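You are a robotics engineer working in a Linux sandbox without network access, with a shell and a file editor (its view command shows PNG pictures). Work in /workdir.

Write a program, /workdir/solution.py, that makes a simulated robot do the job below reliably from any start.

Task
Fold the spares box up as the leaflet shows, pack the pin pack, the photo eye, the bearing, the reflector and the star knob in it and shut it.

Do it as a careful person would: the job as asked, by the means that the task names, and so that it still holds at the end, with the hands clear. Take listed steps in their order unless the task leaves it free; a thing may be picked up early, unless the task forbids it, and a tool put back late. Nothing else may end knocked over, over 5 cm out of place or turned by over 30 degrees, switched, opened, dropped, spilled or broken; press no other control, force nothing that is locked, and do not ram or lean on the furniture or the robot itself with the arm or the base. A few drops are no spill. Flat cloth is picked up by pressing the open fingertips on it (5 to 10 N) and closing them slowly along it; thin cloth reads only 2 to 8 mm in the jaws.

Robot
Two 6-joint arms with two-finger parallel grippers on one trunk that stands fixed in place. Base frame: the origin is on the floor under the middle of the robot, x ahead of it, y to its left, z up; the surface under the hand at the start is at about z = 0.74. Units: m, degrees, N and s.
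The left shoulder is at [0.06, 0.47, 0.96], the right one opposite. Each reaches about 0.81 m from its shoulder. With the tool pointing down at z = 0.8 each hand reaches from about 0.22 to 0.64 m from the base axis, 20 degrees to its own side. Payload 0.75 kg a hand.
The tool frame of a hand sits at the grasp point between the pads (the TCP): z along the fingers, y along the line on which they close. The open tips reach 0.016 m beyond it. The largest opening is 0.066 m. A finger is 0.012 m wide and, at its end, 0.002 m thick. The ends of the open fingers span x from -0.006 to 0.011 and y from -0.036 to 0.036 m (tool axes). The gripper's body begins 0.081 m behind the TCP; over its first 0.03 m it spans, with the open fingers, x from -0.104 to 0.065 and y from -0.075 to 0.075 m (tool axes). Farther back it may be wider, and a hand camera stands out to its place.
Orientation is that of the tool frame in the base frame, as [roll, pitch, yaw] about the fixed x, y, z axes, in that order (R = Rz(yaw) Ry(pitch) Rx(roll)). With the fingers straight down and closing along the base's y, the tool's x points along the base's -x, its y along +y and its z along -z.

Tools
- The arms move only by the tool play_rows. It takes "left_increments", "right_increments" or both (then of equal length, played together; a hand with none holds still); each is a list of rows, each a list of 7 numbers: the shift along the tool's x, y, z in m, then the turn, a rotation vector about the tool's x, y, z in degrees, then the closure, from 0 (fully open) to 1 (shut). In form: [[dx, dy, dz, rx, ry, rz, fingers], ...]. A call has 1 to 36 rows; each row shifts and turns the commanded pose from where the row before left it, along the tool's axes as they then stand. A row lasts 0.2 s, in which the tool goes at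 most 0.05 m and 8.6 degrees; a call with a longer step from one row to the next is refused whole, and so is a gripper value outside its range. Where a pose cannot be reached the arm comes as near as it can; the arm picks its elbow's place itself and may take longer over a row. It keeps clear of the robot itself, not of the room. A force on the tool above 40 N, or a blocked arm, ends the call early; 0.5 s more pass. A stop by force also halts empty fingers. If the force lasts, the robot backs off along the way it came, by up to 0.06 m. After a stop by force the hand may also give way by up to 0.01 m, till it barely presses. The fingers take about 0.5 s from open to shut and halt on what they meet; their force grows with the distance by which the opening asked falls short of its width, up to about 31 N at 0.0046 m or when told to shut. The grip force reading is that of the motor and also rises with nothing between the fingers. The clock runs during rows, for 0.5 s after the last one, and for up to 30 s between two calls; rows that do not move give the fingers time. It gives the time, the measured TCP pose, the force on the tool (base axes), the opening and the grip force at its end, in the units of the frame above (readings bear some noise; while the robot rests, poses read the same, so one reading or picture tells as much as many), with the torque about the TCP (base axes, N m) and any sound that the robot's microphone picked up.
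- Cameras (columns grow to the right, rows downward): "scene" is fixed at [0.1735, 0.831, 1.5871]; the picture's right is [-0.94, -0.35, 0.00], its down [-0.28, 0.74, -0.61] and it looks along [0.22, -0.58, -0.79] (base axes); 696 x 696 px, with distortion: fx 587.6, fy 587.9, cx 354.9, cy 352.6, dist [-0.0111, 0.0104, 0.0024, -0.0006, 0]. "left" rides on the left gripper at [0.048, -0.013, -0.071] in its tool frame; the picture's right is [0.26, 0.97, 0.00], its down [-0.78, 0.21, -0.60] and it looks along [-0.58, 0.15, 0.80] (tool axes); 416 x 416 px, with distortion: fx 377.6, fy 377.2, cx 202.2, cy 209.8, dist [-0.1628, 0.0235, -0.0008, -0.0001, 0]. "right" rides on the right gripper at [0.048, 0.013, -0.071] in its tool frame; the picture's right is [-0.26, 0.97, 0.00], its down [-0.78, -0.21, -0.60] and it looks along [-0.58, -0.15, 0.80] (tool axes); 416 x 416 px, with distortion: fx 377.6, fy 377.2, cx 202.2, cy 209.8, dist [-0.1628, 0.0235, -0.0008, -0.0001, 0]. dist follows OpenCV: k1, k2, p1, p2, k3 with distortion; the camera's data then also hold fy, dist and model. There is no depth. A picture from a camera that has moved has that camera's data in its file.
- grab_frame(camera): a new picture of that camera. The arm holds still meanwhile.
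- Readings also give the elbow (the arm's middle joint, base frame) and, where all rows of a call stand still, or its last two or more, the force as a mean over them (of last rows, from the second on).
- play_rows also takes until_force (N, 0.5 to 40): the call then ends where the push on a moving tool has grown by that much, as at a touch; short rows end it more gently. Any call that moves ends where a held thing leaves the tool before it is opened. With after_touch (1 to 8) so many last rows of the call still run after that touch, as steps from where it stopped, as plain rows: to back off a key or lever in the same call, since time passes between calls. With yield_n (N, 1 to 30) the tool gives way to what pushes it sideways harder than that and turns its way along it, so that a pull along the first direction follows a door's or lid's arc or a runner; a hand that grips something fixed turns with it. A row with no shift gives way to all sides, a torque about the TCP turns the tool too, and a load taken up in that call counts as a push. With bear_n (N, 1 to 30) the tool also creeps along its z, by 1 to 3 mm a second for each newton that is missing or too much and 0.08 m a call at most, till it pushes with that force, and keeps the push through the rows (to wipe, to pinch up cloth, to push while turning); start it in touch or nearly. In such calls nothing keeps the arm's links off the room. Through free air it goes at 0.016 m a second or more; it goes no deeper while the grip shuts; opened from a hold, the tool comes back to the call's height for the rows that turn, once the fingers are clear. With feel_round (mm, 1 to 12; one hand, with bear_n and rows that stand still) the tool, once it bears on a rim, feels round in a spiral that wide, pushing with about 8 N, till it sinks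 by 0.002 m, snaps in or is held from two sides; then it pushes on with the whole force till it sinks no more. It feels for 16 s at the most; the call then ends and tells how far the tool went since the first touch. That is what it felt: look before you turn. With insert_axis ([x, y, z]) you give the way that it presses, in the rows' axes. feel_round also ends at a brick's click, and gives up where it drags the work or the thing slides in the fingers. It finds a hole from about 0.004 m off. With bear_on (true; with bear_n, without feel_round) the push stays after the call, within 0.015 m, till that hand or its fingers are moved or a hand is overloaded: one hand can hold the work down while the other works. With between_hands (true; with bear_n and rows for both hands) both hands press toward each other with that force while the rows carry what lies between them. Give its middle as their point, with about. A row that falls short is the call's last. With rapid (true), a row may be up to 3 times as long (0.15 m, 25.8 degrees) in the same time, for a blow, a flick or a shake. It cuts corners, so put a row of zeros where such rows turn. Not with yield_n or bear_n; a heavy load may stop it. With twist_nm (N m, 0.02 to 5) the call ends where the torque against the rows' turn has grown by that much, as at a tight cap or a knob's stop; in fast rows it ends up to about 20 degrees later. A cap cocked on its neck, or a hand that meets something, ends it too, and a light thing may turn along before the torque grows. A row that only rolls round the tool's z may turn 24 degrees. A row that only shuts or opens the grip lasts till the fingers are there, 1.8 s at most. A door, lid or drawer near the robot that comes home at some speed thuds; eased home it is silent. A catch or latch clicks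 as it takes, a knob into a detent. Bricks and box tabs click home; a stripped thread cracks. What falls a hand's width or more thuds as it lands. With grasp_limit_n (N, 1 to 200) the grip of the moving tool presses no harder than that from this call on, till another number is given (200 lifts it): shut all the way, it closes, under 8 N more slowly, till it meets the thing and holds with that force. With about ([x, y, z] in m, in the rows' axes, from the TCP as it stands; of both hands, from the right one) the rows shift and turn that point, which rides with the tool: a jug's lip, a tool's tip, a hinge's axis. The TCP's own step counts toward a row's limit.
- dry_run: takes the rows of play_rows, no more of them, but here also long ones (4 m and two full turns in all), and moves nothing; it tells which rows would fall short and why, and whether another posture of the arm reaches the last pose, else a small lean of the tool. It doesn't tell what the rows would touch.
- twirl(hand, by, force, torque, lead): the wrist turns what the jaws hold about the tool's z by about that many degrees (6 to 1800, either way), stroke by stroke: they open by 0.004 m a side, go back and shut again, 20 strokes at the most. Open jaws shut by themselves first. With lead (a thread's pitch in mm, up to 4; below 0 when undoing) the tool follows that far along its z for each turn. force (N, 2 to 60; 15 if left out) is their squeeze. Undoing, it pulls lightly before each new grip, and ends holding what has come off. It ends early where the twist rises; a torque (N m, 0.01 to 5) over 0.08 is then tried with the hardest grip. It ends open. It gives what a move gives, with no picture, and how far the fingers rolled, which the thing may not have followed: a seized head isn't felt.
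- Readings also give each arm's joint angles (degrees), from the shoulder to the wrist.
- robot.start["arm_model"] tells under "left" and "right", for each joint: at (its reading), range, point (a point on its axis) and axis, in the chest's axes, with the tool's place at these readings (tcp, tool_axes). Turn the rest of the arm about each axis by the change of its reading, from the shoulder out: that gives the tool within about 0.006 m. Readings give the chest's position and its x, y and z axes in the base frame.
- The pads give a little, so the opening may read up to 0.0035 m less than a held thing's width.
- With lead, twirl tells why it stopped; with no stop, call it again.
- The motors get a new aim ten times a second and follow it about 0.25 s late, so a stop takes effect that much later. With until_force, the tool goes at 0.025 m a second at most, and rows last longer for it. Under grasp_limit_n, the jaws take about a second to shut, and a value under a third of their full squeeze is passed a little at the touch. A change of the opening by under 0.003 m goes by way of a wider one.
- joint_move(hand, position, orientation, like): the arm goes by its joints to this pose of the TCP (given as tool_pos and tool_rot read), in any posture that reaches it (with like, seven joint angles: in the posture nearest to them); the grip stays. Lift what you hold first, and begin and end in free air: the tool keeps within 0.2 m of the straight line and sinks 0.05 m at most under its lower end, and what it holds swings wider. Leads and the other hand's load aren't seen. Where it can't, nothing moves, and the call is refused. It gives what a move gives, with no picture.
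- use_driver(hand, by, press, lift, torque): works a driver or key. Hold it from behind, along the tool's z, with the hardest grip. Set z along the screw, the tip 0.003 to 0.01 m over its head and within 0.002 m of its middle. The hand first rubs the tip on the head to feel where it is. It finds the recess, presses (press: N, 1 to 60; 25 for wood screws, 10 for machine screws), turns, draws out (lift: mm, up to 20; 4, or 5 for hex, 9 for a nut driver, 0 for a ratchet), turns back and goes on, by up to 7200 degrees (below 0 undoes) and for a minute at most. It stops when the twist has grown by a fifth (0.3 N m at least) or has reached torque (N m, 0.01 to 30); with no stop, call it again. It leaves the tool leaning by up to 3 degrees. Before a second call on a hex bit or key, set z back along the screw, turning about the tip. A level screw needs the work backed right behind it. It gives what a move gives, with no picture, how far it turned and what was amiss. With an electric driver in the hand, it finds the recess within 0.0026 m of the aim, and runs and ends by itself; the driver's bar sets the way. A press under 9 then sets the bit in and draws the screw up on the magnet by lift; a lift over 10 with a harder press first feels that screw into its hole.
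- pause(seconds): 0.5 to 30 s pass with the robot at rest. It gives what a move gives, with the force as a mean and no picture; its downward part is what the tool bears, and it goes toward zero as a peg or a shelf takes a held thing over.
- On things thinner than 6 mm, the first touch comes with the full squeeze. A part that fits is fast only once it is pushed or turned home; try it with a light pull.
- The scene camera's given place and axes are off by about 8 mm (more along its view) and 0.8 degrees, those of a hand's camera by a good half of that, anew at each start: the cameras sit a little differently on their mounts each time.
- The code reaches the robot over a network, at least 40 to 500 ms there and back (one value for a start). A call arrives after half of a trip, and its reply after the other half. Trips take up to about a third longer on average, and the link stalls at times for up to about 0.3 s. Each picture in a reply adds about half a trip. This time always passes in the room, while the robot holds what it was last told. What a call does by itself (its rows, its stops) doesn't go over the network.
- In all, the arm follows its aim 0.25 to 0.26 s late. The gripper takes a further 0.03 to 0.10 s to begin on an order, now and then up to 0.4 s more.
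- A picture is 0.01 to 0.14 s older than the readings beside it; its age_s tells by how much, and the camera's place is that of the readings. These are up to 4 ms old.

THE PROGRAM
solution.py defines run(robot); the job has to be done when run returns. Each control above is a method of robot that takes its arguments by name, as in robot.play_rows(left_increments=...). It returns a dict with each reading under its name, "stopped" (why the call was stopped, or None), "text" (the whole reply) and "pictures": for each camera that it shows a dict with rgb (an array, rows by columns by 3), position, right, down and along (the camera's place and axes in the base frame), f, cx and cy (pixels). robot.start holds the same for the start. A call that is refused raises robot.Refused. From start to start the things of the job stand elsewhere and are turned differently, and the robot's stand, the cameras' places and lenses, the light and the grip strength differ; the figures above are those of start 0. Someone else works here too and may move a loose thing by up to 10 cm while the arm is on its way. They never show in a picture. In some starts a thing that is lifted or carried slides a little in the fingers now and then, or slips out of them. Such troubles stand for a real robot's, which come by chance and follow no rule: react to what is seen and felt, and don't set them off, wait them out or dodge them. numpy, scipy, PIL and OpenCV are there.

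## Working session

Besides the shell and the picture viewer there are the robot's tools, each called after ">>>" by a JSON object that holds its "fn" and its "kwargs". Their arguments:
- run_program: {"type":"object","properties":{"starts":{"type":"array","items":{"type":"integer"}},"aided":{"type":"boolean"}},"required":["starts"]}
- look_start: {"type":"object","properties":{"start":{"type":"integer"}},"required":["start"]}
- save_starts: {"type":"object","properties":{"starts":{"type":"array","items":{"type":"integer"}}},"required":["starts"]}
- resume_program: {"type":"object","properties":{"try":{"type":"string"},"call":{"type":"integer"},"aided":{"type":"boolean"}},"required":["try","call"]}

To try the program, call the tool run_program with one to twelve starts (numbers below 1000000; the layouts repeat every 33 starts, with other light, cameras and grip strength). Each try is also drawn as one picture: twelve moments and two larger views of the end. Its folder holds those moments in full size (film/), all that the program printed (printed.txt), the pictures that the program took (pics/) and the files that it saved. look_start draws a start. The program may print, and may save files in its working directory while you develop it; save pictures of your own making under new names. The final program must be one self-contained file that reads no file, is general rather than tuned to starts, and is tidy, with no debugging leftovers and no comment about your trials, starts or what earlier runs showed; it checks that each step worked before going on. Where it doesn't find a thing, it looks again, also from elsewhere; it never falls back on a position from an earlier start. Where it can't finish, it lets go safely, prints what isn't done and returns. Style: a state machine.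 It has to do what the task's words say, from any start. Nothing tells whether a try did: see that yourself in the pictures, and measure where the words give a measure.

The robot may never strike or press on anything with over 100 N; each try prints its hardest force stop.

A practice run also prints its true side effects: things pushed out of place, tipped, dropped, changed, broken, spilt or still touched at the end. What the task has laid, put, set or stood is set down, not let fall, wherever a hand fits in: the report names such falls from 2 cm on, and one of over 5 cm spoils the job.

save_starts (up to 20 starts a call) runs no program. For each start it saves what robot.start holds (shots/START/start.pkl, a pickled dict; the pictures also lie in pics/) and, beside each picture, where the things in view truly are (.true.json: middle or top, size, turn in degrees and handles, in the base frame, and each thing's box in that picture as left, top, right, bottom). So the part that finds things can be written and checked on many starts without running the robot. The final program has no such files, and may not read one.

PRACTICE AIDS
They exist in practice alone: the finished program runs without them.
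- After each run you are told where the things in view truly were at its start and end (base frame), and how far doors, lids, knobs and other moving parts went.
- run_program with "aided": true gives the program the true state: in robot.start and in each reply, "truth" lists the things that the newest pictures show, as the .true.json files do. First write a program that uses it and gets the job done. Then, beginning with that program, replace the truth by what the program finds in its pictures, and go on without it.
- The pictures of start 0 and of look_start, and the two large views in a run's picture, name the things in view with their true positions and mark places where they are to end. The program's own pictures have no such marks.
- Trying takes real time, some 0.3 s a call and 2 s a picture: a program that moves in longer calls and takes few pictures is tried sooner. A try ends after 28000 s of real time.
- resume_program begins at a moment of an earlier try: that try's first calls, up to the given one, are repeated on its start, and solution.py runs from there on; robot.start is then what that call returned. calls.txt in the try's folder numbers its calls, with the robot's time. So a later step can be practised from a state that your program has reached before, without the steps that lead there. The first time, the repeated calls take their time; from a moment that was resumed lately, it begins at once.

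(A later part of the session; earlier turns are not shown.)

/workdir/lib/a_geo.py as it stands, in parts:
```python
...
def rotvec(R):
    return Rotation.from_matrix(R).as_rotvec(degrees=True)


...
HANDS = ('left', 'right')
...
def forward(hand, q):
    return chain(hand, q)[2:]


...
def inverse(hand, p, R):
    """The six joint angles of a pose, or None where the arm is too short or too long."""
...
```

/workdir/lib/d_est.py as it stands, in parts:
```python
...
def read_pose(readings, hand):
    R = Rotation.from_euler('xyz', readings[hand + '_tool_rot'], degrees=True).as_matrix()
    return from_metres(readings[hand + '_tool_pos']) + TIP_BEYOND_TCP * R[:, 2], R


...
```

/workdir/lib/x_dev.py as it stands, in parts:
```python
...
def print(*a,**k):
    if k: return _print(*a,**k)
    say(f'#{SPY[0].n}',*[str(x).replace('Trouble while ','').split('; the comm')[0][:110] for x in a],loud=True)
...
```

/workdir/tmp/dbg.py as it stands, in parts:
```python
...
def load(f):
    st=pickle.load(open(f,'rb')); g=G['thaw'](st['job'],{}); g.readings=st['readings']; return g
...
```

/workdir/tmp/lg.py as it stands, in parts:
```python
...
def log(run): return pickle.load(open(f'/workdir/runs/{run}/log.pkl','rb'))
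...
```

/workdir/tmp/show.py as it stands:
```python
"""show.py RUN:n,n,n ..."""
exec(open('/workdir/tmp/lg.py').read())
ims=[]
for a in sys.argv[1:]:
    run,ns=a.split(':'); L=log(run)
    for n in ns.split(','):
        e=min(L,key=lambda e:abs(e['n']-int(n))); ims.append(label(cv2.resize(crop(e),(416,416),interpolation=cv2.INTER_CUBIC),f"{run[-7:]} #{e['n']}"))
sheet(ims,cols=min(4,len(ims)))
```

```bash
cd /workdir; cat > tmp/calls.py <<'E'
"""calls.py RUN from to : per call the commanded and true tip in box axes"""
exec(open('/workdir/tmp/lg.py').read())
run,a,b=sys.argv[1],int(sys.argv[2]),int(sys.argv[3])
for c in pickle.load(open(f'/workdir/runs/{run}/calls.pkl','rb')):
    if not a<=c['n']<=b: continue
    bp,bR=c['box']; r=c['r']
    hands=[h for h in HANDS if h+'_increments' in c['kw']] 
    if len(sys.argv)>4: hands=list(HANDS) if sys.argv[4]=='b' else [sys.argv[4]]
    print(f"#{c['n']} t={r['time']:.0f} {c['who'][1]}",(r['stopped'] or '')[:40],'CLICK'*r['text'].count('click'),end=' ')
    for h in hands:
        p,R=forward(h,inverse(h,*read_pose(r,h))+c['off'][h]); cp,cR,gap,push=c['cmd'][h]
        print(h[0],len(c['kw'].get(h+'_increments',[])),'cmd',(cp-bp)@bR,'is',(p-bp)@bR,'rot',rotvec(R@cR.T)@bR,f"gap {gap:.0f}/{r[h+'_opening']*1000:.1f} sq{r[h+'_finger_force']:.0f}",'push',push@bR,'F',np.array(r[h+'_contact_force'])@bR,'T',np.round(np.array(r[h+'_wrist_torque'])@bR*10),end=' | ')
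    print()
E
python tmp/calls.py 062_start0 228 290
```

```text
#229 t=492 travel   r 18 cmd [-203.4 -257.6  223.8] is [-203.2 -260.   222.4] rot [-0.2 -0.2 -0. ] gap 66/66.0 sq0 push [0. 0. 0.] F [4.2 5.  0.7] T [ 1.  0. -1.] | 
#230 t=496 travel   l 20 cmd [-0. 25. 75.] is [ 0.7 23.5 75.3] rot [ 0.1 -0.2 -0.4] gap 66/66.0 sq0 push [0. 0. 0.] F [ 2.  -1.8  3.4] T [0. 1. 0.] | 
#233 t=500 hold   l 7 cmd [-0. 25.  8.] is [-0.3 24.5  8.4] rot [-0.1  0.1  0. ] gap 0/0.0 sq25 push [0. 0. 0.] F [-4.3  4.1  3.1] T [ 0.  1. -1.] | 
#234 t=502 hold   l 8 cmd [ 0. 25.  3.] is [-0.2 24.4  3.3] rot [-0.  -0.1  0.1] gap 0/0.0 sq24 push [ -0.   -0.1 -21. ] F [ 3.4 -3.2 20.7] T [-1.  2. -0.] | 
#235 t=505 travel   r 13 cmd [-120.6  -98.1   79. ] is [-120.5  -96.7   81.1] rot [ 0.3 -0.2 -0.2] gap 66/66.0 sq0 push [0. 0. 0.] F [-0.5  0.9  3.6] T [-0.  1. -0.] | 
#237 t=509 sweep   r 9 cmd [-130.7  -90.1   24. ] is [-130.9  -89.1   23.4] rot [-0.2 -0.2  0.1] gap 0/0.0 sq24 push [0. 0. 0.] F [1.9 1.1 3.6] T [-0.  1.  0.] | 
#238 t=515 sweep   r 27 cmd [-85.5 -41.   24. ] is [-81.3 -52.   21.4] rot [-0.5  1.4 -0.9] gap 0/5.3 sq31 push [0. 0. 0.] F [ -9.1 -21.4  11.1] T [ 0.  2. -1.] | 
#239 t=519 sweep   
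#240 t=523 sweep   r 15 cmd [ -49.9 -146.    92.5] is [ -49.7 -145.7   92.2] rot [ 0.6  0.3 -0.1] gap 66/66.0 sq0 push [0. 0. 0.] F [-0.2  0.4 -4.8] T [ 1.  0. -1.] | 
#243 t=528 travel   r 8 cmd [  97.5 -113.5   79. ] is [  98.9 -114.7   77.8] rot [-0.6  0.2  0. ] gap 66/66.0 sq0 push [0. 0. 0.] F [-7.1 -3.6  2.3] T [-1.  1. -0.] | 
#245 t=532 sweep   r 9 cmd [ 110.4 -114.2   24. ] is [ 108.1 -113.8   23.2] rot [-0.   0.2  0.1] gap 0/0.0 sq24 push [0. 0. 0.] F [-0.4  0.7  2.7] T [-1.  1. -0.] | 
#246 t=536 sweep   r 21 cmd [ 85.5 -41.   24. ] is [ 88.5 -48.9  23.9] rot [-0.7  0.1  0.5] gap 0/5.0 sq31 push [0. 0. 0.] F [-15.4 -17.1   7.2] T [2. 1. 4.] | 
#247 t=540 sweep   
#248 t=545 sweep   r 15 cmd [  50.  -146.1   92.4] is [  50.  -145.1   91.5] rot [ 0.3 -0.2 -0.1] gap 66/66.0 sq0 push [0. 0. 0.] F [ 9.4  8.4 -3.4] T [ 1. -0. -1.] | 
#251 t=553 travel   r 19 cmd [   0.1 -182.9   63.3] is [   0.4 -183.6   65.4] rot [ 0.1 -0.4  0.2] gap 66/66.0 sq0 push [0. 0. 0.] F [0.1 1.5 2.7] T [-0.  1. -0.] | 
#253 t=556 roll   r 9 cmd [  -0.  -183.     3.3] is [   2.9 -183.7    3.5] rot [-0.2 -0.2 -0.4] gap 0/0.0 sq24 push [0. 0. 0.] F [-5.  -2.9  4.7] T [-1.  0. -0.] | 
#254 t=562 roll   r 23 cmd [  0.  -81.7  78.5] is [  0.2 -85.4  77.9] rot [ 0.   0.6 -0.3] gap 0/0.0 sq24 push [0. 0. 0.] F [-6.1 -8.3  2.7] T [ 0. -1.  0.] | 
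#255 t=565 roll   r 14 cmd [ -0.  -76.   44.8] is [ -4.6 -69.7  49.3] rot [1.4 0.2 0.1] gap 25/25.7 sq4 push [  0.   2. -12.] F [-0.1 -1.1 13.1] T [ 4.  0. -1.] | 
#256 t=566 roll   r 2 cmd [ -0.  -74.5  39.6] is [ -4.6 -68.5  46.6] rot [1.3 0.2 0.1] gap 27/25.5 sq3 push [ -0.  -0. -11.] F [-3.3 -2.7 16.4] T [ 4.  1. -1.] | 
#257 t=568 roll   r 5 cmd [ -0. -67.  25.] is [ -0.5 -67.1  46.7] rot [0.8 0.1 0.3] gap 40/37.5 sq0 push [-0.  0. -5.] F [-16.3 -21.   29.3] T [6. 2. 3.] | 
#258 t=569 roll stopped in row 3 (right hand): the force  r 5 cmd [ -0.  -66.5   7. ] is [  0.  -66.3  46.7] rot [0.8 0.  0.3] gap 33/40.0 sq0 push [0. 0. 0.] F [4.  5.1 2.5] T [-0.  1. -0.] | 
#259 t=571 withdraw   r 4 cmd [  0.  -66.3  46.7] is [  0.2 -67.   48.2] rot [-0.2  0.1  0. ] gap 52/51.5 sq0 push [0. 0. 0.] F [ 0.1 -2.3 -0.7] T [ 1. -1.  0.] | 
#260 t=573 withdraw   r 6 cmd [  0.2 -66.8 126.6] is [  0.9 -64.7 139.1] rot [ 1.1 -0.6  0. ] gap 52/51.7 sq0 push [0. 0. 0.] F [ 0.2  1.4 -5.6] T [-0. -1.  1.] | 
#261 t=576 withdraw   l 9 cmd [-2.  24.4  3.3] is [14.  15.2 25.9] rot [-2.8 -1.7  1.8] gap 0/0.0 sq25 push [0. 0. 0.] F [ 0.1  0.3 -5. ] T [ 0.  1. -1.] | 
#262 t=578 withdraw   l 6 cmd [-1.5 44.4 77. ] is [ 12.   36.9 110.5] rot [-3.7 -2.4  1.7] gap 0/0.0 sq25 push [0. 0. 0.] F [-1.1 -0.6 -6.4] T [-0. -1.  0.] | 
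#263 t=581 travel   r 12 cmd [-211.2 -254.2  225.2] is [-211.6 -254.8  225.2] rot [-0.2 -0.2 -0.2] gap 66/65.8 sq0 push [0. 0. 0.] F [4.4 5.1 0.6] T [-0.  1. -1.] | 
#264 t=586 travel   l 20 cmd [-326.6  204.6  225.9] is [-326.4  205.4  224.7] rot [ 0.  -0.2  0.2] gap 66/66.0 sq0 push [0. 0. 0.] F [ 0.3 -6.7  1.4] T [0. 0. 1.] | 
#266 t=594 travel   l 20 cmd [-0. 25. 75.] is [-0.5 23.2 77. ] rot [-0.  -0.  -0.1] gap 66/66.0 sq0 push [0. 0. 0.] F [ 2.1 -1.3  3.5] T [1. 1. 0.] | 
#269 t=598 hold   l 7 cmd [ 0. 25.  8.] is [ 0.2 24.3  8.1] rot [-0.1  0.1  0.2] gap 0/0.0 sq25 push [0. 0. 0.] F [-5.4  4.6  4.4] T [ 1.  1. -0.] | 
#270 t=601 hold   l 8 cmd [ 0. 25.  3.] is [ 0.9 24.   3.5] rot [-0.2 -0.3  0.1] gap 0/0.0 sq24 push [ -0.   -0.1 -21. ] F [ 3.9 -4.8 19.6] T [-1.  2.  0.] | 
#271 t=605 travel   r 17 cmd [   0.1 -182.8   63.3] is [   1.1 -180.7   63.9] rot [ 0.1 -0.2  0.3] gap 66/65.8 sq0 push [0. 0. 0.] F [0.6 0.5 2.2] T [-0.  1. -0.] | 
#273 t=608 roll   r 9 cmd [  -0.  -183.     3.3] is [   0.6 -181.3    3.7] rot [ 0.2  0.1 -0.2] gap 0/0.0 sq24 push [0. 0. 0.] F [-5.1 -2.5  4.1] T [0. 1. 0.] | 
#274 t=613 roll   r 23 cmd [  0.  -81.7  78.5] is [ -0.9 -84.9  77.2] rot [-0.2  0.1 -0.1] gap 0/0.0 sq25 push [0. 0. 0.] F [-6.1 -7.9  2.5] T [ 0. -0.  0.] | 
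#275 t=617 roll   r 14 cmd [  0.  -76.   44.8] is [ -6.  -73.1  47.3] rot [0.5 0.3 0.2] gap 25/24.8 sq2 push [  0.   2. -12.] F [-5.5 -4.6 16.2] T [ 1.  2. -1.] | 
#276 t=618 roll   r 2 cmd [  0.  -74.5  39.6] is [ -6.2 -72.   46.2] rot [0.5 0.3 0.3] gap 27/24.5 sq1 push [ -0.  -0. -11.] F [-7.6 -5.5 19.9] T [ 1.  3. -1.] | 
#277 t=620 roll   r 5 cmd [ -0. -67.  25.] is [ -5.9 -67.3  20.7] rot [-0.1  0.6  0.2] gap 40/40.0 sq1 push [ 0.  0. -5.] F [-5.6 -6.6  4. ] T [2. 0. 0.] | 
#278 t=622 roll   r 5 cmd [  0.  -66.5   7. ] is [ -4.4 -64.7  10.3] rot [0.1 0.1 0.3] gap 33/35.7 sq17 push [0. 0. 0.] F [-2.3 -2.5  7.8] T [-2.  2. -1.] | 
#279 t=624 roll   r 5 cmd [  0.  -71.5   6. ] is [ -4.3 -64.7   9.8] rot [ 0.7 -0.6  0.3] gap 0/34.8 sq28 push [0. 0. 0.] F [ 8.2 14.9 -2.8] T [-5.  1. -2.] | 
#280 t=625 roll   r 4 cmd [ -0. -74.   6.] is [ -4.4 -65.    9.8] rot [ 0.6 -0.6  0.3] gap 0/34.5 sq28 push [-0.  0.  6.] F [ 0.8  6.  -8.8] T [-1. -3. -2.] | 
#281 t=627 roll   r 4 cmd [ -0. -74.   6.] is [ -4.4 -65.    9.9] rot [ 0.8 -0.5  0.3] gap 0/34.5 sq28 push [-0.  0. 12.] F [  1.3   5.  -13.2] T [-2. -5. -2.] | 
#282 t=628 roll   r 4 cmd [ -0. -74.   6.] is [ -4.4 -65.   10.2] rot [ 0.8 -0.5  0.4] gap 0/34.5 sq27 push [-0.  0. 18.] F [  9.5  16.  -17. ] T [-3.  2. -0.] | 
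#283 t=631 roll   r 9 cmd [ -0. -74.   6.] is [ -4.3 -65.4   8.3] rot [ 0.9 -0.6  0.3] gap 0/33.8 sq25 push [  0.  -0. -10.] F [ 4.9 10.6  9.8] T [-5.  2. -2.] | 
#284 t=633 roll   r 5 cmd [ -0. -74.   6.] is [ -4.8 -66.1   0.7] rot [ 0.8 -0.4  0.3] gap 0/29.5 sq27 push [  0.  -0. -20.] F [ 7.6 13.7 11.5] T [-7.  3. -2.] | 
#285 t=635 roll   r 4 cmd [ -0. -74.   6.] is [ -4.9 -66.1   0.4] rot [ 0.8 -0.3  0.3] gap 0/29.5 sq26 push [  0.  -0. -27.] F [ 8.9 14.9 19.6] T [-6.  2. -1.] | 
#286 t=641 roll   r 24 cmd [ -57.9 -118.4  110.6] is [ -59.8 -118.7  108.8] rot [ 0.2  0.2 -0.1] gap 66/66.0 sq0 push [0. 0. 0.] F [ 5.   6.  -2.9] T [ 1. -0. -1.] | 
#289 t=649 travel   r 11 cmd [   0.1 -182.9   63.3] is [   2.1 -184.6   65.3] rot [-0.3 -0.4  0.2] gap 66/66.0 sq0 push [0. 0. 0.] F [-0.1  0.7  2.5] T [-0.  1.  1.] | 
```

```bash
cd /workdir; python tmp/calls.py 062_start9 204 222 b | cut -c1-420; python tmp/calls.py 062_start23 193 208 b| cut -c1-420; python tmp/show.py 062_start9:210,215,216,218 062_start23:197,202,203,205
```

```text
#204 t=422 travel   l 20 cmd [ 0. 25. 75.] is [ 1.2 26.6 77.4] rot [ 0.1 -0.3  0.3] gap 66/65.8 sq0 push [0. 0. 0.] F [ 1.7 -1.7  3.3] T [ 1.  0. -0.] | r 0 cmd [-202.6 -258.2  225.9] is [-203.2 -258.6  225.6] rot [-0.  0. -0.] gap 66/66.0 sq0 push [0. 0. 0.] F [2.9 5.1 0.4] T [ 0. -1. -1.] | 
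#207 t=425 hold   l 7 cmd [ 0. 25.  8.] is [ 1.2 24.7  8.7] rot [0.1 0.1 0.1] gap 0/0.0 sq23 push [0. 0. 0.] F [-4.8  5.   3.9] T [ 1.  1. -0.] | r 0 cmd [-202.8 -257.8  226.5] is [-203.5 -258.4  226.3] rot [-0.1  0.   0.1] gap 66/66.0 sq0 push [0. 0. 0.] F [ 2.7  3.2 -0.3] T [ 0. -1. -1.] | 
#208 t=428 hold   l 8 cmd [ 0. 25.  3.] is [-0.4 23.6  2.7] rot [-0.5  0.1 -0.2] gap 0/0.0 sq22 push [ -0.1  -0.1 -21. ] F [ 3.8 -2.1 21.1] T [-1.  2. -1.] | r 0 cmd [-202.8 -257.8  226.5] is [-203.6 -258.5  226.2] rot [-0.1  0.   0.1] gap 66/66.0 sq0 push [0. 0. 0.] F [2.  3.3 0.5] T [ 0. -1. -1.] | 
#209 t=431 travel   l 0 cmd [ 0. 25.  3.] is [-0.5 23.7  2.6] rot [-0.3  0.2 -0.1] gap 0/0.0 sq23 push [ -0.1  -0.1 -21. ] F [-0.3 -0.9 20.2] T [-3.  1.  1.] | r 13 cmd [-111.9 -106.8   79. ] is [-111.  -104.6   80.2] rot [ 0.1 -0.2 -0.5] gap 66/66.0 sq0 push [0. 0. 0.] F [-0.1  1.3  4.8] T [-0.  1. -0.] | 
#211 t=435 sweep   l 0 cmd [-1.7 26.2  3.2] is [-2.1 25.   2.8] rot [-0.3  0.1 -0.2] gap 0/0.0 sq23 push [  0.   0. -21.] F [ 0.3 -0.6 21.2] T [-3.  1.  1.] | r 9 cmd [-124.2 -102.3   24. ] is [-125.4 -102.2   23.6] rot [-0.2 -0.1  0.4] gap 0/0.0 sq25 push [0. 0. 0.] F [0.9 0.6 3.9] T [-1.  1.  0.] | 
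#212 t=440 sweep   l 0 cmd [-1.7 26.2  3.2] is [12.8 38.8  3. ] rot [-0.2 -0.   1.3] gap 0/0.0 sq22 push [  0.   0. -21.] F [ 2.4  8.6 27.4] T [-1.  2. -0.] | r 21 cmd [-85.5 -41.   24. ] is [-77.1 -62.2  16.4] rot [-1.6  1.6 -1.5] gap 0/0.0 sq25 push [0. 0. 0.] F [ -7.4 -24.2   8.4] T [ 4. -0. -1.] | 
#213 t=444 sweep   l 0 cmd [-1.7 26.2  3.2] is [13.1 39.3  3. ] rot [-0.2 -0.   1.4] gap 0/0.0 sq22 push [  0.   0. -21.] F [ 2.1  7.6 27.4] T [-1.  2. -0.] | r 0 cmd [-85.5 -41.   24. ] is [-77.1 -61.3  16.2] rot [-1.6  1.5 -1.4] gap 0/0.0 sq25 push [0. 0. 0.] F [ -6.7 -22.6   7.7] T [ 2.  0. -2.] | 
#214 t=448 sweep   l 0 cmd [-1.7 26.2  3.2] is [13.2 39.3  2.8] rot [-0.2 -0.   1.6] gap 0/0.0 sq23 push [  0.   0. -21.] F [ 2.5  6.8 25.4] T [-1.  2. -0.] | r 15 cmd [ -49.7 -148.    92.4] is [ -50.  -146.2   93.2] rot [ 0.4  0.3 -0.2] gap 66/66.0 sq0 push [0. 0. 0.] F [-1.2  0.6 -4.7] T [ 1. -0. -1.] | 
#217 t=455 travel   l 0 cmd [-13.5  13.    3.2] is [ 0.4 24.9  2.8] rot [-0.2 -0.   1.4] gap 0/0.0 sq23 push [ -0.    0.1 -21. ] F [ 1.9  7.2 25.2] T [-1.  2. -1.] | r 8 cmd [ -95.2 -114.1   79. ] is [ -97.3 -117.2   74.1] rot [-0.3 -0.   0.3] gap 66/66.0 sq0 push [0. 0. 0.] F [ 3.1  4.3 -1.1] T [-0.  1.  0.] | 
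#219 t=458 sweep   l 0 cmd [-15.6  13.4   3.1] is [-1.7 25.1  2.8] rot [-0.2 -0.   1.4] gap 0/0.0 sq22 push [  0.1   0.  -21. ] F [ 2.6  6.7 25.5] T [-1.  2. -1.] | r 9 cmd [-110.1 -114.4   24. ] is [-109.7 -115.1   26.7] rot [ 0.1 -0.3 -0.2] gap 0/0.0 sq25 push [0. 0. 0.] F [1.3 0.5 3.5] T [-0.  1. -0.] | 
#220 t=462 sweep stopped in row 14 (right hand): the forc  l 0 cmd [-15.6  13.4   3.1] is [10.  33.5  5.1] rot [-0.4 -0.3  2.9] gap 0/0.0 sq23 push [  0.1   0.  -21. ] F [ 1.7 -1.8 -0.6] T [ 1.  0. -0.] | r 21 cmd [-85.5 -41.   24. ] is [-83.6 -89.3  16. ] rot [-2.2  2.9  0.3] gap 0/40.9 sq0 push [0. 0. 0.] F [ 3.3  5.  -2.2] T [ 1. -0. -1.] | 
#221 t=464 withdraw   l 0 cmd [-15.6  13.4   3.1] is [ 9.9 33.4  5. ] rot [-0.4 -0.3  2.8] gap 0/0.0 sq23 push [  0.1   0.  -21. ] F [ 0.7 -0.1  0.9] T [ 0. -0.  0.] | r 4 cmd [-83.6 -89.3  16. ] is [-81.5 -90.2  16.7] rot [-0.  -0.3 -0.4] gap 53/52.9 sq0 push [0. 0. 0.] F [ 0.2 -1.  -5. ] T [ 0. -1.  0.] | 
#222 t=466 withdraw   l 0 cmd [-15.6  13.4   3.1] is [ 9.9 33.5  5. ] rot [-0.4 -0.3  2.8] gap 0/0.0 sq22 push [  0.1   0.  -21. ] F [ 0.6 -1.1  1.3] T [ 0. -0.  0.] | r 6 cmd [ -82.1 -103.    93.2] is [ -78.3 -104.2  104.3] rot [ 1.  -1.2 -0.5] gap 53/52.9 sq0 push [0. 0. 0.] F [-0.5  0.4 -4.9] T [ 1. -1.  0.] | 
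#194 t=340 hold   l 7 cmd [-0. 25.  8.] is [ 4.  22.4 11.5] rot [-0.3 -0.6  0.1] gap 0/0.0 sq18 push [0. 0. 0.] F [-4.2  4.2  3.9] T [ 0.  1. -0.] | r 0 cmd [-209.8 -264.6  224.6] is [-210.9 -266.1  224. ] rot [-0.2  0.   0.2] gap 66/65.5 sq0 push [0. 0. 0.] F [2.  4.4 0.9] T [ 1.  0. -0.] | 
#195 t=343 hold   l 9 cmd [ 0. 25.  3.] is [ 0.1 24.9  3.5] rot [-0.1 -0.1  0. ] gap 0/0.0 sq18 push [  0.   0. -21.] F [-1.  -0.  23.4] T [-2. -1.  1.] | r 0 cmd [-209.8 -264.6  224.6] is [-211.1 -266.2  223.9] rot [-0.2  0.   0.2] gap 66/65.5 sq0 push [0. 0. 0.] F [2.5 4.  0.1] T [ 0.  0. -0.] | 
#196 t=346 travel   l 0 cmd [ 0. 25.  3.] is [ 0.1 24.9  3.5] rot [-0.1 -0.1  0. ] gap 0/0.0 sq18 push [  0.   0. -21.] F [-1.6  0.4 22.2] T [-2. -1.  1.] | r 12 cmd [-116.8 -103.1   79. ] is [-116.1 -104.    78.6] rot [-0.1  0.1 -0.2] gap 66/65.5 sq0 push [0. 0. 0.] F [0.1 2.2 3.1] T [-1.  0. -0.] | 
#198 t=349 sweep   l 0 cmd [-0.8 25.2  3.1] is [-0.9 25.1  3.6] rot [-0.1 -0.   0. ] gap 0/0.0 sq18 push [  0.   0. -21.] F [-1.   0.4 22.6] T [-2. -1.  1.] | r 9 cmd [-128.4  -95.6   24. ] is [-129.7  -93.    25. ] rot [ 0.3 -0.2  0.5] gap 0/0.0 sq18 push [0. 0. 0.] F [1.1 2.2 3. ] T [-1.  1.  0.] | 
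#199 t=355 sweep   l 0 cmd [-0.8 25.2  3.1] is [ 9.8 33.9  3.7] rot [ 0.1 -0.3  1.3] gap 0/0.0 sq18 push [  0.   0. -21.] F [ 2.7  3.1 24.3] T [-1.  0. -0.] | r 25 cmd [-85.5 -41.   24. ] is [-84.7 -43.1  22.1] rot [-0.3 -0.2 -0.5] gap 0/0.0 sq18 push [0. 0. 0.] F [-3.8 -7.1  2. ] T [-0.  1.  1.] | 
#200 t=358 sweep   l 0 cmd [-0.8 25.2  3.1] is [ 9.8 33.8  3.7] rot [ 0.1 -0.3  1.3] gap 0/0.0 sq18 push [  0.   0. -21.] F [ 2.4  3.1 24.2] T [-1. -0. -1.] | r 0 cmd [-85.5 -41.   24. ] is [-84.5 -42.4  22.3] rot [-0.2 -0.3 -0.4] gap 0/0.0 sq18 push [0. 0. 0.] F [-3.3 -6.2  1.8] T [-0.  1.  1.] | 
#201 t=362 sweep   l 0 cmd [-0.8 25.2  3.1] is [ 9.7 33.8  3.7] rot [ 0.1 -0.3  1.3] gap 0/0.0 sq18 push [  0.   0. -21.] F [ 1.6  2.4 24.9] T [-1.  0. -0.] | r 15 cmd [ -49.5 -146.1   92.2] is [ -49.6 -147.7   90.5] rot [-0.3  0.1 -0.8] gap 66/65.5 sq0 push [0. 0. 0.] F [-1.7 -1.2 -5.2] T [ 1.  0. -1.] | 
#204 t=368 travel   l 0 cmd [-10.3  17.7   3.2] is [ 0.  24.6  3.8] rot [ 0.1 -0.3  1.2] gap 0/0.0 sq18 push [  0.1   0.  -21. ] F [ 1.8  2.6 24. ] T [-1.  0.  0.] | r 8 cmd [-102.7 -112.1   79. ] is [-102.9 -112.6   77.2] rot [-0.  -0.1  0.3] gap 66/65.5 sq0 push [0. 0. 0.] F [ 6.2  7.1 -1.8] T [-1.  1.  0.] | 
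#206 t=370 sweep   l 0 cmd [-11.   17.2   3. ] is [-0.7 23.9  3.6] rot [ 0.1 -0.3  1.2] gap 0/0.0 sq18 push [  0.1   0.  -21. ] F [ 2.5  3.7 24.1] T [-1. -0.  0.] | r 9 cmd [-115.6 -110.9   24. ] is [-115.4 -109.4   27.5] rot [ 0.3 -0.2  0.4] gap 0/0.0 sq18 push [0. 0. 0.] F [1.  0.8 1.8] T [0. 1. 1.] | 
#207 t=373 sweep stopped in row 12 (right hand): the forc  l 0 cmd [-11.   17.2   3. ] is [11.3 32.3  5.6] rot [-0.  -0.3  2.5] gap 0/0.0 sq19 push [  0.1   0.  -21. ] F [ 4.2 -0.9  1.8] T [ 0.  1. -1.] | r 21 cmd [-85.5 -41.   24. ] is [ -75.9 -105.2   22.5] rot [-1.1  2.  -0.7] gap 0/43.3 sq0 push [0. 0. 0.] F [ 5.2  3.9 -0.3] T [-0. -1. -0.] | 
#208 t=375 withdraw   l 0 cmd [-11.   17.2   3. ] is [ 9.8 31.4  5.7] rot [-0.  -0.3  2.4] gap 0/0.0 sq18 push [  0.1   0.  -21. ] F [ 0.8 -0.9  0.5] T [-0.  0. -1.] | r 4 cmd [ -75.9 -105.2   22.5] is [ -76.2 -106.2   23.3] rot [-0.2 -0.2  0. ] gap 55/55.7 sq0 push [0. 0. 0.] F [ 0.  -1.2 -4.8] T [ 1. -1.  0.] | 
```

View /workdir/tmp/m.png

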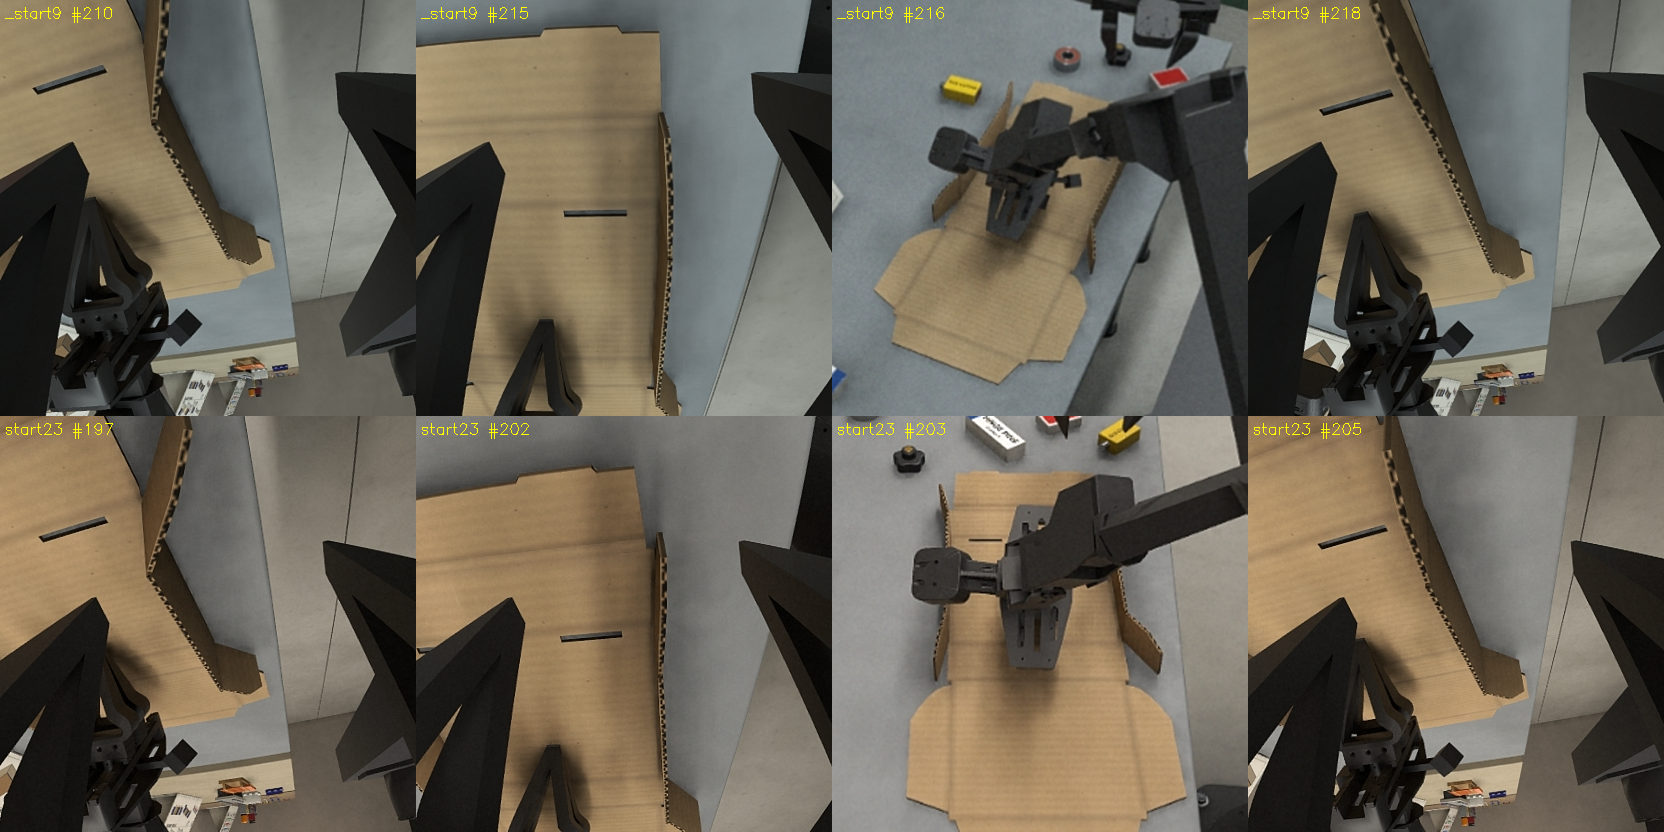

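```bash
cd /workdir; ls -la dev | tail -50; grep -n "def " dev/prim.py; ls runs | head -70 | tr '\n' ' '
```

```text
total 176
drwxr-xr-x  2 agent agent  4096 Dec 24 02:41 .
drwxr-xr-x 11 agent agent  4096 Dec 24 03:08 ..
-rw-r--r--  1 agent agent  5446 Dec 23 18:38 base.py
-rw-r--r--  1 agent agent  1583 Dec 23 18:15 e1.py
-rw-r--r--  1 agent agent  1451 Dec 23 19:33 e10.py
-rw-r--r--  1 agent agent  1679 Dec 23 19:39 e11.py
-rw-r--r--  1 agent agent  2642 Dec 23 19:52 e12.py
-rw-r--r--  1 agent agent   150 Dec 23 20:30 e13.py
-rw-r--r--  1 agent agent   784 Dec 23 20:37 e14.py
-rw-r--r--  1 agent agent   453 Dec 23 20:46 e15.py
-rw-r--r--  1 agent agent   200 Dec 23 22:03 e16.py
-rw-r--r--  1 agent agent  1286 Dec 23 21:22 e17.py
-rw-r--r--  1 agent agent  1307 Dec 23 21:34 e18.py
-rw-r--r--  1 agent agent  1047 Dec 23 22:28 e19.py
-rw-r--r--  1 agent agent   968 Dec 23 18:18 e2.py
-rw-r--r--  1 agent agent   168 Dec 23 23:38 e20.py
-rw-r--r--  1 agent agent   328 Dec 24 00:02 e21.py
-rw-r--r--  1 agent agent  1280 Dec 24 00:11 e22.py
-rw-r--r--  1 agent agent   838 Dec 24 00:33 e23.py
-rw-r--r--  1 agent agent   581 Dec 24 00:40 e24.py
-rw-r--r--  1 agent agent   364 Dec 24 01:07 e25.py
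-rw-r--r--  1 agent agent   969 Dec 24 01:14 e26.py
-rw-r--r--  1 agent agent  1212 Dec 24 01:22 e27.py
-rw-r--r--  1 agent agent   458 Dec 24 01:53 e28.py
-rw-r--r--  1 agent agent   243 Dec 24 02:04 e29.py
-rw-r--r--  1 agent agent  1756 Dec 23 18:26 e3.py
-rw-r--r--  1 agent agent   602 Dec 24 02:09 e30.py
-rw-r--r--  1 agent agent   485 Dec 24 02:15 e31.py
-rw-r--r--  1 agent agent  1073 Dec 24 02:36 e32.py
-rw-r--r--  1 agent agent    85 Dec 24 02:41 e33.py
-rw-r--r--  1 agent agent  1745 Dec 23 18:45 e4.py
-rw-r--r--  1 agent agent   888 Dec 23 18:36 e5.py
-rw-r--r--  1 agent agent  1316 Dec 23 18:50 e6.py
-rw-r--r--  1 agent agent  1474 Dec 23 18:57 e7.py
-rw-r--r--  1 agent agent   808 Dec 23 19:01 e8.py
-rw-r--r--  1 agent agent  1473 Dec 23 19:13 e9.py
-rw-r--r--  1 agent agent  1257 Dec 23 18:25 kin.py
-rw-r--r--  1 agent agent 21600 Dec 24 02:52 prim.py
1:def look(g,*cams):
7:def crease_of(g,h,name,along):
10:    def score(pitch):
14:def foldof(g,name):
17:def approach(g,h,name,along,inside,roll):
23:def pin(g,h,name,along,inside,r0,P):
26:def unpin(g,h,c,r,P):
30:def stroke(g,h,name,along,P=21,H=3,top=42):
50:def flatten(g,h,name,along,P=20,hold=0,last=172):
59:def crease(g,h,name,along=0,**kw):
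64:def grasp(h,p,yaws):
73:def shift_part(g,h,name,dest):
79:def carry(g,h,name,along,dest,yaw):
87:def press_at(g,h,x,y,R,P=15,z=3):
90:def let_go(g,h):
92:def ear(g,h,end,s,rho=36,z=20,last=168):
94:    def pose(e,side,pitch,up=0):
109:def apart(a,b):
112:def lowest(a): return (a[0]+HP[HP[:,2]<-60]@a[1].T)[:,2].min()
113:def front_path(b,x=0):
114:    def W(y,z,lean,gap): 
122:def rise(g):
127:def over(g):
129:    def W(y,z,lean,outer,py=0,pz=0):
137:def shove(g,h,name,along,last=165,r=38,N=17):
139:    def path(pitch):
141:        def w(f,n=0): return to(c.point(*c.skin(f,r)-(20,0)),R,40,c.force(n*sin(f),-n*cos(f)))
147:def lift_lid(g,top=30):
149:    def pose(th,r=24):
156:def lid_pose(b,back,lid,rho,lean,off=0,gap=0):
158:def ear_path(b,end,s,R,first,last,rho=38,up=14):
160:    def w(e,off=0): return to(b.but({name:e}).on(name,s*(86.5+40),end*(76+rho),-10-off)+up*R[:,2],R,0)
162:def push_ear(g,h,end,s,R,last=163):
167:def raise_back(g):
175:def pack(g,h,name):
182:def sweep_path(b,end,s,R,first,rho=37,z=24):
184:    def w(e,outer=95,off=0):
189:def sweep(g,h,end,s,R,hold=2):
196:def wing_lift(g,top=60,s=-1):
198:    def pose(th,w=18,wing=95):
205:def push_pose(b,back,lid,rho,lean,off=0,push=None):
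207:def push_up(g):
213:def fence(g):
216:def shut_path(b,ts):
219:def pack(g,h,name):
226:def lift_lid(g,top=55):
228:    def pose(th,r=22):
235:def pair(b,tip,lean,gap,which,push=None):
239:def on_lid(back,lid,s,off=0): return FLAT.but({'back':back,'lid':lid}).on('lid',0,124+s,-1.5-off)[1:]
240:def span(b,front,rear,push=None):
244:def on_flap(lid,f,q,off=0): return FLAT.but({'back':90,'lid':lid,'flap':f}).on('flap',0,272.5+q,-1.5-off)[1:]
245:def lean_lid(g):
247:    def w(t):
251:def tuck(g):
253:    def w(lid,f,push=None,off=0,q=27):
002_start1 004_start12 005_start12 006_start23 007_start19 007_start23 007_start24 008_start23 009_start23 010_start23 011_start23 012_start23 013_start23 014_start23 015_start23 016_start24 017_start24 018_start24 019_start23 019_start28 020_start24 021_start24 022_start24 023_start24 024_start24 025_start24 026_start24 027_start24 028_start24 029_start24 030_start24 031_start24 032_start24 033_start22 033_start31 033_start5 034_start31 034_start5 035_start31 035_start5 036_start31 036_start5 037_start31 037_start5 038_start31 038_start5 039_start31 039_start5 040_start31 040_start5 041_start31 042_start31 043_start31 044_start31 045_start31 046_start31 047_start31 048_start31 049_start31 050_start31 051_start31 052_start31 053_start31 054_start31 055_start31 056_start31 057_start31 058_start31 059_start31 060_start31 
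```

```bash
cd /workdir; cat > tmp/folds.py <<'E'
exec(open('/workdir/tmp/lg.py').read())
run,a,b=sys.argv[1],int(sys.argv[2]),int(sys.argv[3]); keys=sys.argv[4].split(',')
for e in log(run):
    if a<=e['n']<=b:
        t=e['truth'].get('spares box')
        print(e['n'],e['cam'][0],' '.join(f"{k}={e['fold'][k]:.1f}" for k in keys), (np.round(np.array(t['centre'])*1000),t['yaw'],t['tilt']) if t else '')
E
K="front,top,inner,side-,front ear-,side+,front ear+"; python tmp/folds.py 062_start0 209 252 "$K";  python tmp/folds.py 062_start9 189 230 "$K"; python tmp/folds.py 062_start23 180 215 "$K"; python tmp/folds.py 061_start21 200 330 "$K"
```

```text
209 s front=0.1 top=-0.0 inner=-0.0 side-=82.1 front ear-=-41.5 side+=88.0 front ear+=-19.7 (array([392.,  12., 742.]), 1.0, 0)
212 r front=0.1 top=-0.0 inner=-0.0 side-=82.1 front ear-=-41.5 side+=88.0 front ear+=3.1 (array([392.,  12., 742.]), 1.0, 0)
214 r front=0.1 top=-0.0 inner=-0.0 side-=82.1 front ear-=-41.5 side+=88.0 front ear+=3.1 (array([392.,  12., 742.]), 1.0, 0)
227 r front=-0.0 top=0.7 inner=14.8 side-=82.8 front ear-=-41.5 side+=75.1 front ear+=3.4 (array([392.,  13., 742.]), 0.0, 0)
228 s front=-0.0 top=0.7 inner=14.8 side-=82.8 front ear-=-40.9 side+=75.1 front ear+=3.4 (array([392.,  13., 742.]), 0.0, 0)
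231 l front=-0.0 top=0.7 inner=14.8 side-=82.8 front ear-=-40.9 side+=75.1 front ear+=3.4 (array([392.,  13., 742.]), 0.0, 0)
232 s front=-0.0 top=0.7 inner=14.8 side-=82.8 front ear-=-40.9 side+=75.1 front ear+=3.4 (array([392.,  13., 742.]), 0.0, 0)
236 r front=0.0 top=0.7 inner=14.8 side-=82.8 front ear-=-40.9 side+=75.1 front ear+=3.4 (array([392.,  13., 741.]), 0.0, 0)
241 r front=-0.0 top=0.7 inner=14.8 side-=76.3 front ear-=100.1 side+=75.2 front ear+=3.4 (array([393.,  15., 741.]), 0.0, 0)
242 s front=-0.0 top=0.7 inner=14.8 side-=76.3 front ear-=100.1 side+=75.2 front ear+=3.4 (array([393.,  15., 741.]), 0.0, 0)
244 r front=-0.0 top=0.7 inner=14.8 side-=76.3 front ear-=100.1 side+=75.2 front ear+=3.4 (array([393.,  14., 741.]), 0.0, 0)
249 r front=-0.0 top=0.3 inner=14.8 side-=76.3 front ear-=100.0 side+=83.1 front ear+=100.9 (array([396.,  17., 741.]), 2.0, 0)
250 s front=-0.0 top=0.3 inner=14.8 side-=76.3 front ear-=100.0 side+=83.1 front ear+=100.9 (array([396.,  17., 741.]), 2.0, 0)
252 r front=-0.0 top=0.3 inner=14.8 side-=76.3 front ear-=100.0 side+=83.1 front ear+=100.9 (array([396.,  17., 741.]), 2.0, 0)
189 r front=0.5 top=-0.0 inner=-0.0 side-=86.4 front ear-=-23.9 side+=87.8 front ear+=-13.4 (array([394.,  11., 742.]), 0.0, 0)
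201 r front=-0.0 top=0.8 inner=13.3 side-=86.4 front ear-=-23.8 side+=87.8 front ear+=-13.4 (array([394.,  13., 742.]), 0.0, 0)
202 s front=-0.0 top=0.8 inner=13.3 side-=86.4 front ear-=-23.8 side+=87.8 front ear+=-13.4 (array([394.,  13., 742.]), 0.0, 0)
205 l front=-0.0 top=0.8 inner=13.3 side-=86.4 front ear-=-23.8 side+=87.8 front ear+=-13.4 (array([394.,  13., 742.]), 0.0, 0)
206 s front=-0.0 top=0.8 inner=13.3 side-=86.4 front ear-=-23.8 side+=87.8 front ear+=-13.4 (array([394.,  13., 742.]), 0.0, 0)
210 r front=0.1 top=0.8 inner=13.3 side-=86.4 front ear-=-23.8 side+=87.8 front ear+=-13.4 (array([394.,  13., 741.]), 0.0, 0)
215 r front=0.0 top=-0.6 inner=12.8 side-=89.8 front ear-=3.3 side+=87.8 front ear+=-13.4 (array([410.,  27., 741.]), 1.0, 0)
216 s front=0.1 top=-0.6 inner=12.8 side-=89.8 front ear-=3.3 side+=87.8 front ear+=-13.4 (array([409.,  27., 741.]), 1.0, 0)
218 r front=0.1 top=-0.6 inner=12.8 side-=89.8 front ear-=3.3 side+=87.8 front ear+=-13.4 (array([409.,  27., 741.]), 1.0, 0)
227 s front=-0.0 top=1.0 inner=12.8 side-=89.9 front ear-=3.4 side+=87.8 front ear+=-13.4 (array([439.,  43., 741.]), 9.0, 0)
229 r front=-0.0 top=1.0 inner=12.8 side-=89.9 front ear-=3.4 side+=87.7 front ear+=-10.1 (array([439.,  43., 741.]), 9.0, 0)
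181 r front=-0.0 top=1.0 inner=7.4 side-=88.0 front ear-=-32.6 side+=87.5 front ear+=-10.7 (array([398.,  18., 742.]), 1.0, 0)
188 r front=-0.0 top=0.5 inner=27.8 side-=88.0 front ear-=-32.6 side+=87.5 front ear+=-10.7 (array([399.,  20., 742.]), 0.0, 0)
189 s front=-0.0 top=0.5 inner=27.8 side-=88.0 front ear-=-32.6 side+=87.5 front ear+=-10.7 (array([399.,  20., 742.]), 0.0, 0)
192 l front=-0.0 top=0.5 inner=27.8 side-=88.0 front ear-=-32.6 side+=87.5 front ear+=-10.7 (array([399.,  20., 742.]), 0.0, 0)
193 s front=-0.0 top=0.5 inner=27.8 side-=88.0 front ear-=-32.6 side+=87.5 front ear+=-10.7 (array([399.,  20., 742.]), 0.0, 0)
197 r front=0.0 top=0.5 inner=27.8 side-=88.0 front ear-=-32.5 side+=87.5 front ear+=-10.7 (array([399.,  20., 741.]), 0.0, 0)
202 r front=0.4 top=-1.3 inner=26.0 side-=91.9 front ear-=-4.4 side+=87.5 front ear+=-10.7 (array([412.,  29., 741.]), 5.0, 0)
203 s front=0.4 top=-1.3 inner=26.0 side-=91.9 front ear-=-4.4 side+=87.5 front ear+=-10.7 (array([412.,  29., 741.]), 5.0, 0)
205 r front=0.4 top=-1.3 inner=26.0 side-=91.9 front ear-=-4.4 side+=87.5 front ear+=-10.7 (array([412.,  29., 741.]), 5.0, 0)
214 s front=0.4 top=-1.3 inner=26.1 side-=92.0 front ear-=4.1 side+=87.5 front ear+=-10.7 (array([439.,  49., 742.]), 12.0, 0)
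201 r front=0.4 top=-0.1 inner=-0.1 side-=93.9 front ear-=-40.2 side+=92.9 front ear+=-31.4 (array([386., 331., 742.]), -3.0, 0)
212 r front=0.4 top=-0.1 inner=-0.1 side-=93.9 front ear-=-40.2 side+=92.9 front ear+=-31.4 (array([386., 331., 742.]), -3.0, 0)
219 s front=0.4 top=-0.1 inner=-0.1 side-=93.9 front ear-=-40.2 side+=92.9 front ear+=-31.4 (array([386., 331., 742.]), -3.0, 0)
221 r front=0.4 top=-0.1 inner=-0.1 side-=93.9 front ear-=-40.2 side+=92.9 front ear+=-31.4 (array([386., 331., 742.]), -3.0, 0)
228 s front=0.4 top=-0.1 inner=-0.1 side-=93.9 front ear-=-40.2 side+=92.9 front ear+=-31.4 (array([386., 331., 742.]), -3.0, 0)
230 l front=0.4 top=-0.1 inner=-0.1 side-=93.9 front ear-=-40.2 side+=92.9 front ear+=-31.4 (array([386., 331., 742.]), -3.0, 0)
241 l front=0.4 top=-0.1 inner=-0.1 side-=93.9 front ear-=-40.2 side+=92.9 front ear+=-31.4 (array([386., 331., 742.]), -3.0, 0)
246 l front=0.4 top=-0.1 inner=-0.1 side-=90.6 front ear-=-40.2 side+=92.8 front ear+=-31.4 (array([391.,  14., 741.]), 0.0, 0)
247 s front=0.4 top=-0.1 inner=-0.1 side-=90.6 front ear-=-40.2 side+=92.8 front ear+=-31.4 (array([391.,  14., 741.]), 0.0, 0)
250 r front=0.4 top=-0.1 inner=-0.1 side-=90.6 front ear-=-40.2 side+=92.8 front ear+=-31.3 (array([391.,  14., 741.]), 0.0, 0)
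252 r front=0.4 top=-0.1 inner=-0.1 side-=90.6 front ear-=-40.2 side+=92.8 front ear+=-31.3 (array([391.,  14., 741.]), 0.0, 0)
265 r front=-0.0 top=0.8 inner=-0.3 side-=90.6 front ear-=-40.2 side+=92.7 front ear+=-31.3 (array([392.,  14., 742.]), 0.0, 0)
266 s front=-0.0 top=0.8 inner=-0.3 side-=90.6 front ear-=-40.2 side+=92.7 front ear+=-31.3 (array([392.,  14., 742.]), 0.0, 0)
268 r front=-0.0 top=0.8 inner=-0.3 side-=90.6 front ear-=-40.2 side+=92.7 front ear+=-31.3 (array([392.,  14., 742.]), 0.0, 0)
281 r front=-0.0 top=0.8 inner=13.2 side-=90.5 front ear-=-40.2 side+=92.7 front ear+=-31.3 (array([392.,  16., 742.]), 0.0, 0)
282 s front=-0.0 top=0.8 inner=13.2 side-=90.5 front ear-=-40.2 side+=92.7 front ear+=-31.3 (array([392.,  16., 742.]), 0.0, 0)
285 l front=-0.0 top=0.8 inner=13.2 side-=90.5 front ear-=-40.2 side+=92.7 front ear+=-31.3 (array([392.,  16., 742.]), 0.0, 0)
286 s front=-0.0 top=0.8 inner=13.2 side-=90.5 front ear-=-40.2 side+=92.7 front ear+=-31.3 (array([392.,  16., 742.]), 0.0, 0)
290 r front=0.0 top=0.8 inner=13.2 side-=90.5 front ear-=-40.2 side+=92.7 front ear+=-31.3 (array([391.,  16., 741.]), 0.0, 0)
301 s front=0.4 top=0.6 inner=13.2 side-=83.2 front ear-=-52.9 side+=92.7 front ear+=-31.3 (array([392.,  27., 742.]), -6.0, 0)
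303 l front=0.4 top=0.6 inner=13.2 side-=83.2 front ear-=-52.9 side+=92.6 front ear+=-31.2 (array([392.,  27., 742.]), -6.0, 0)
304 s front=0.4 top=0.6 inner=13.2 side-=83.2 front ear-=-52.9 side+=92.6 front ear+=-31.2 (array([392.,  27., 742.]), -6.0, 0)
308 r front=0.3 top=0.6 inner=13.2 side-=83.2 front ear-=-52.9 side+=92.6 front ear+=-31.2 (array([392.,  27., 741.]), -6.0, 0)
317 s front=0.3 top=0.6 inner=13.2 side-=83.2 front ear-=-52.9 side+=92.6 front ear+=-31.2 (array([393.,  29., 741.]), -5.0, 0)
319 l front=0.3 top=0.6 inner=13.2 side-=83.2 front ear-=-52.9 side+=81.4 front ear+=-31.2 (array([393.,  29., 741.]), -5.0, 0)
320 s front=0.3 top=0.6 inner=13.2 side-=83.2 front ear-=-52.9 side+=81.4 front ear+=-28.6 (array([393.,  29., 741.]), -5.0, 0)
324 r front=0.3 top=0.6 inner=13.2 side-=83.2 front ear-=-52.9 side+=81.4 front ear+=-28.6 (array([393.,  29., 741.]), -5.0, 0)
```

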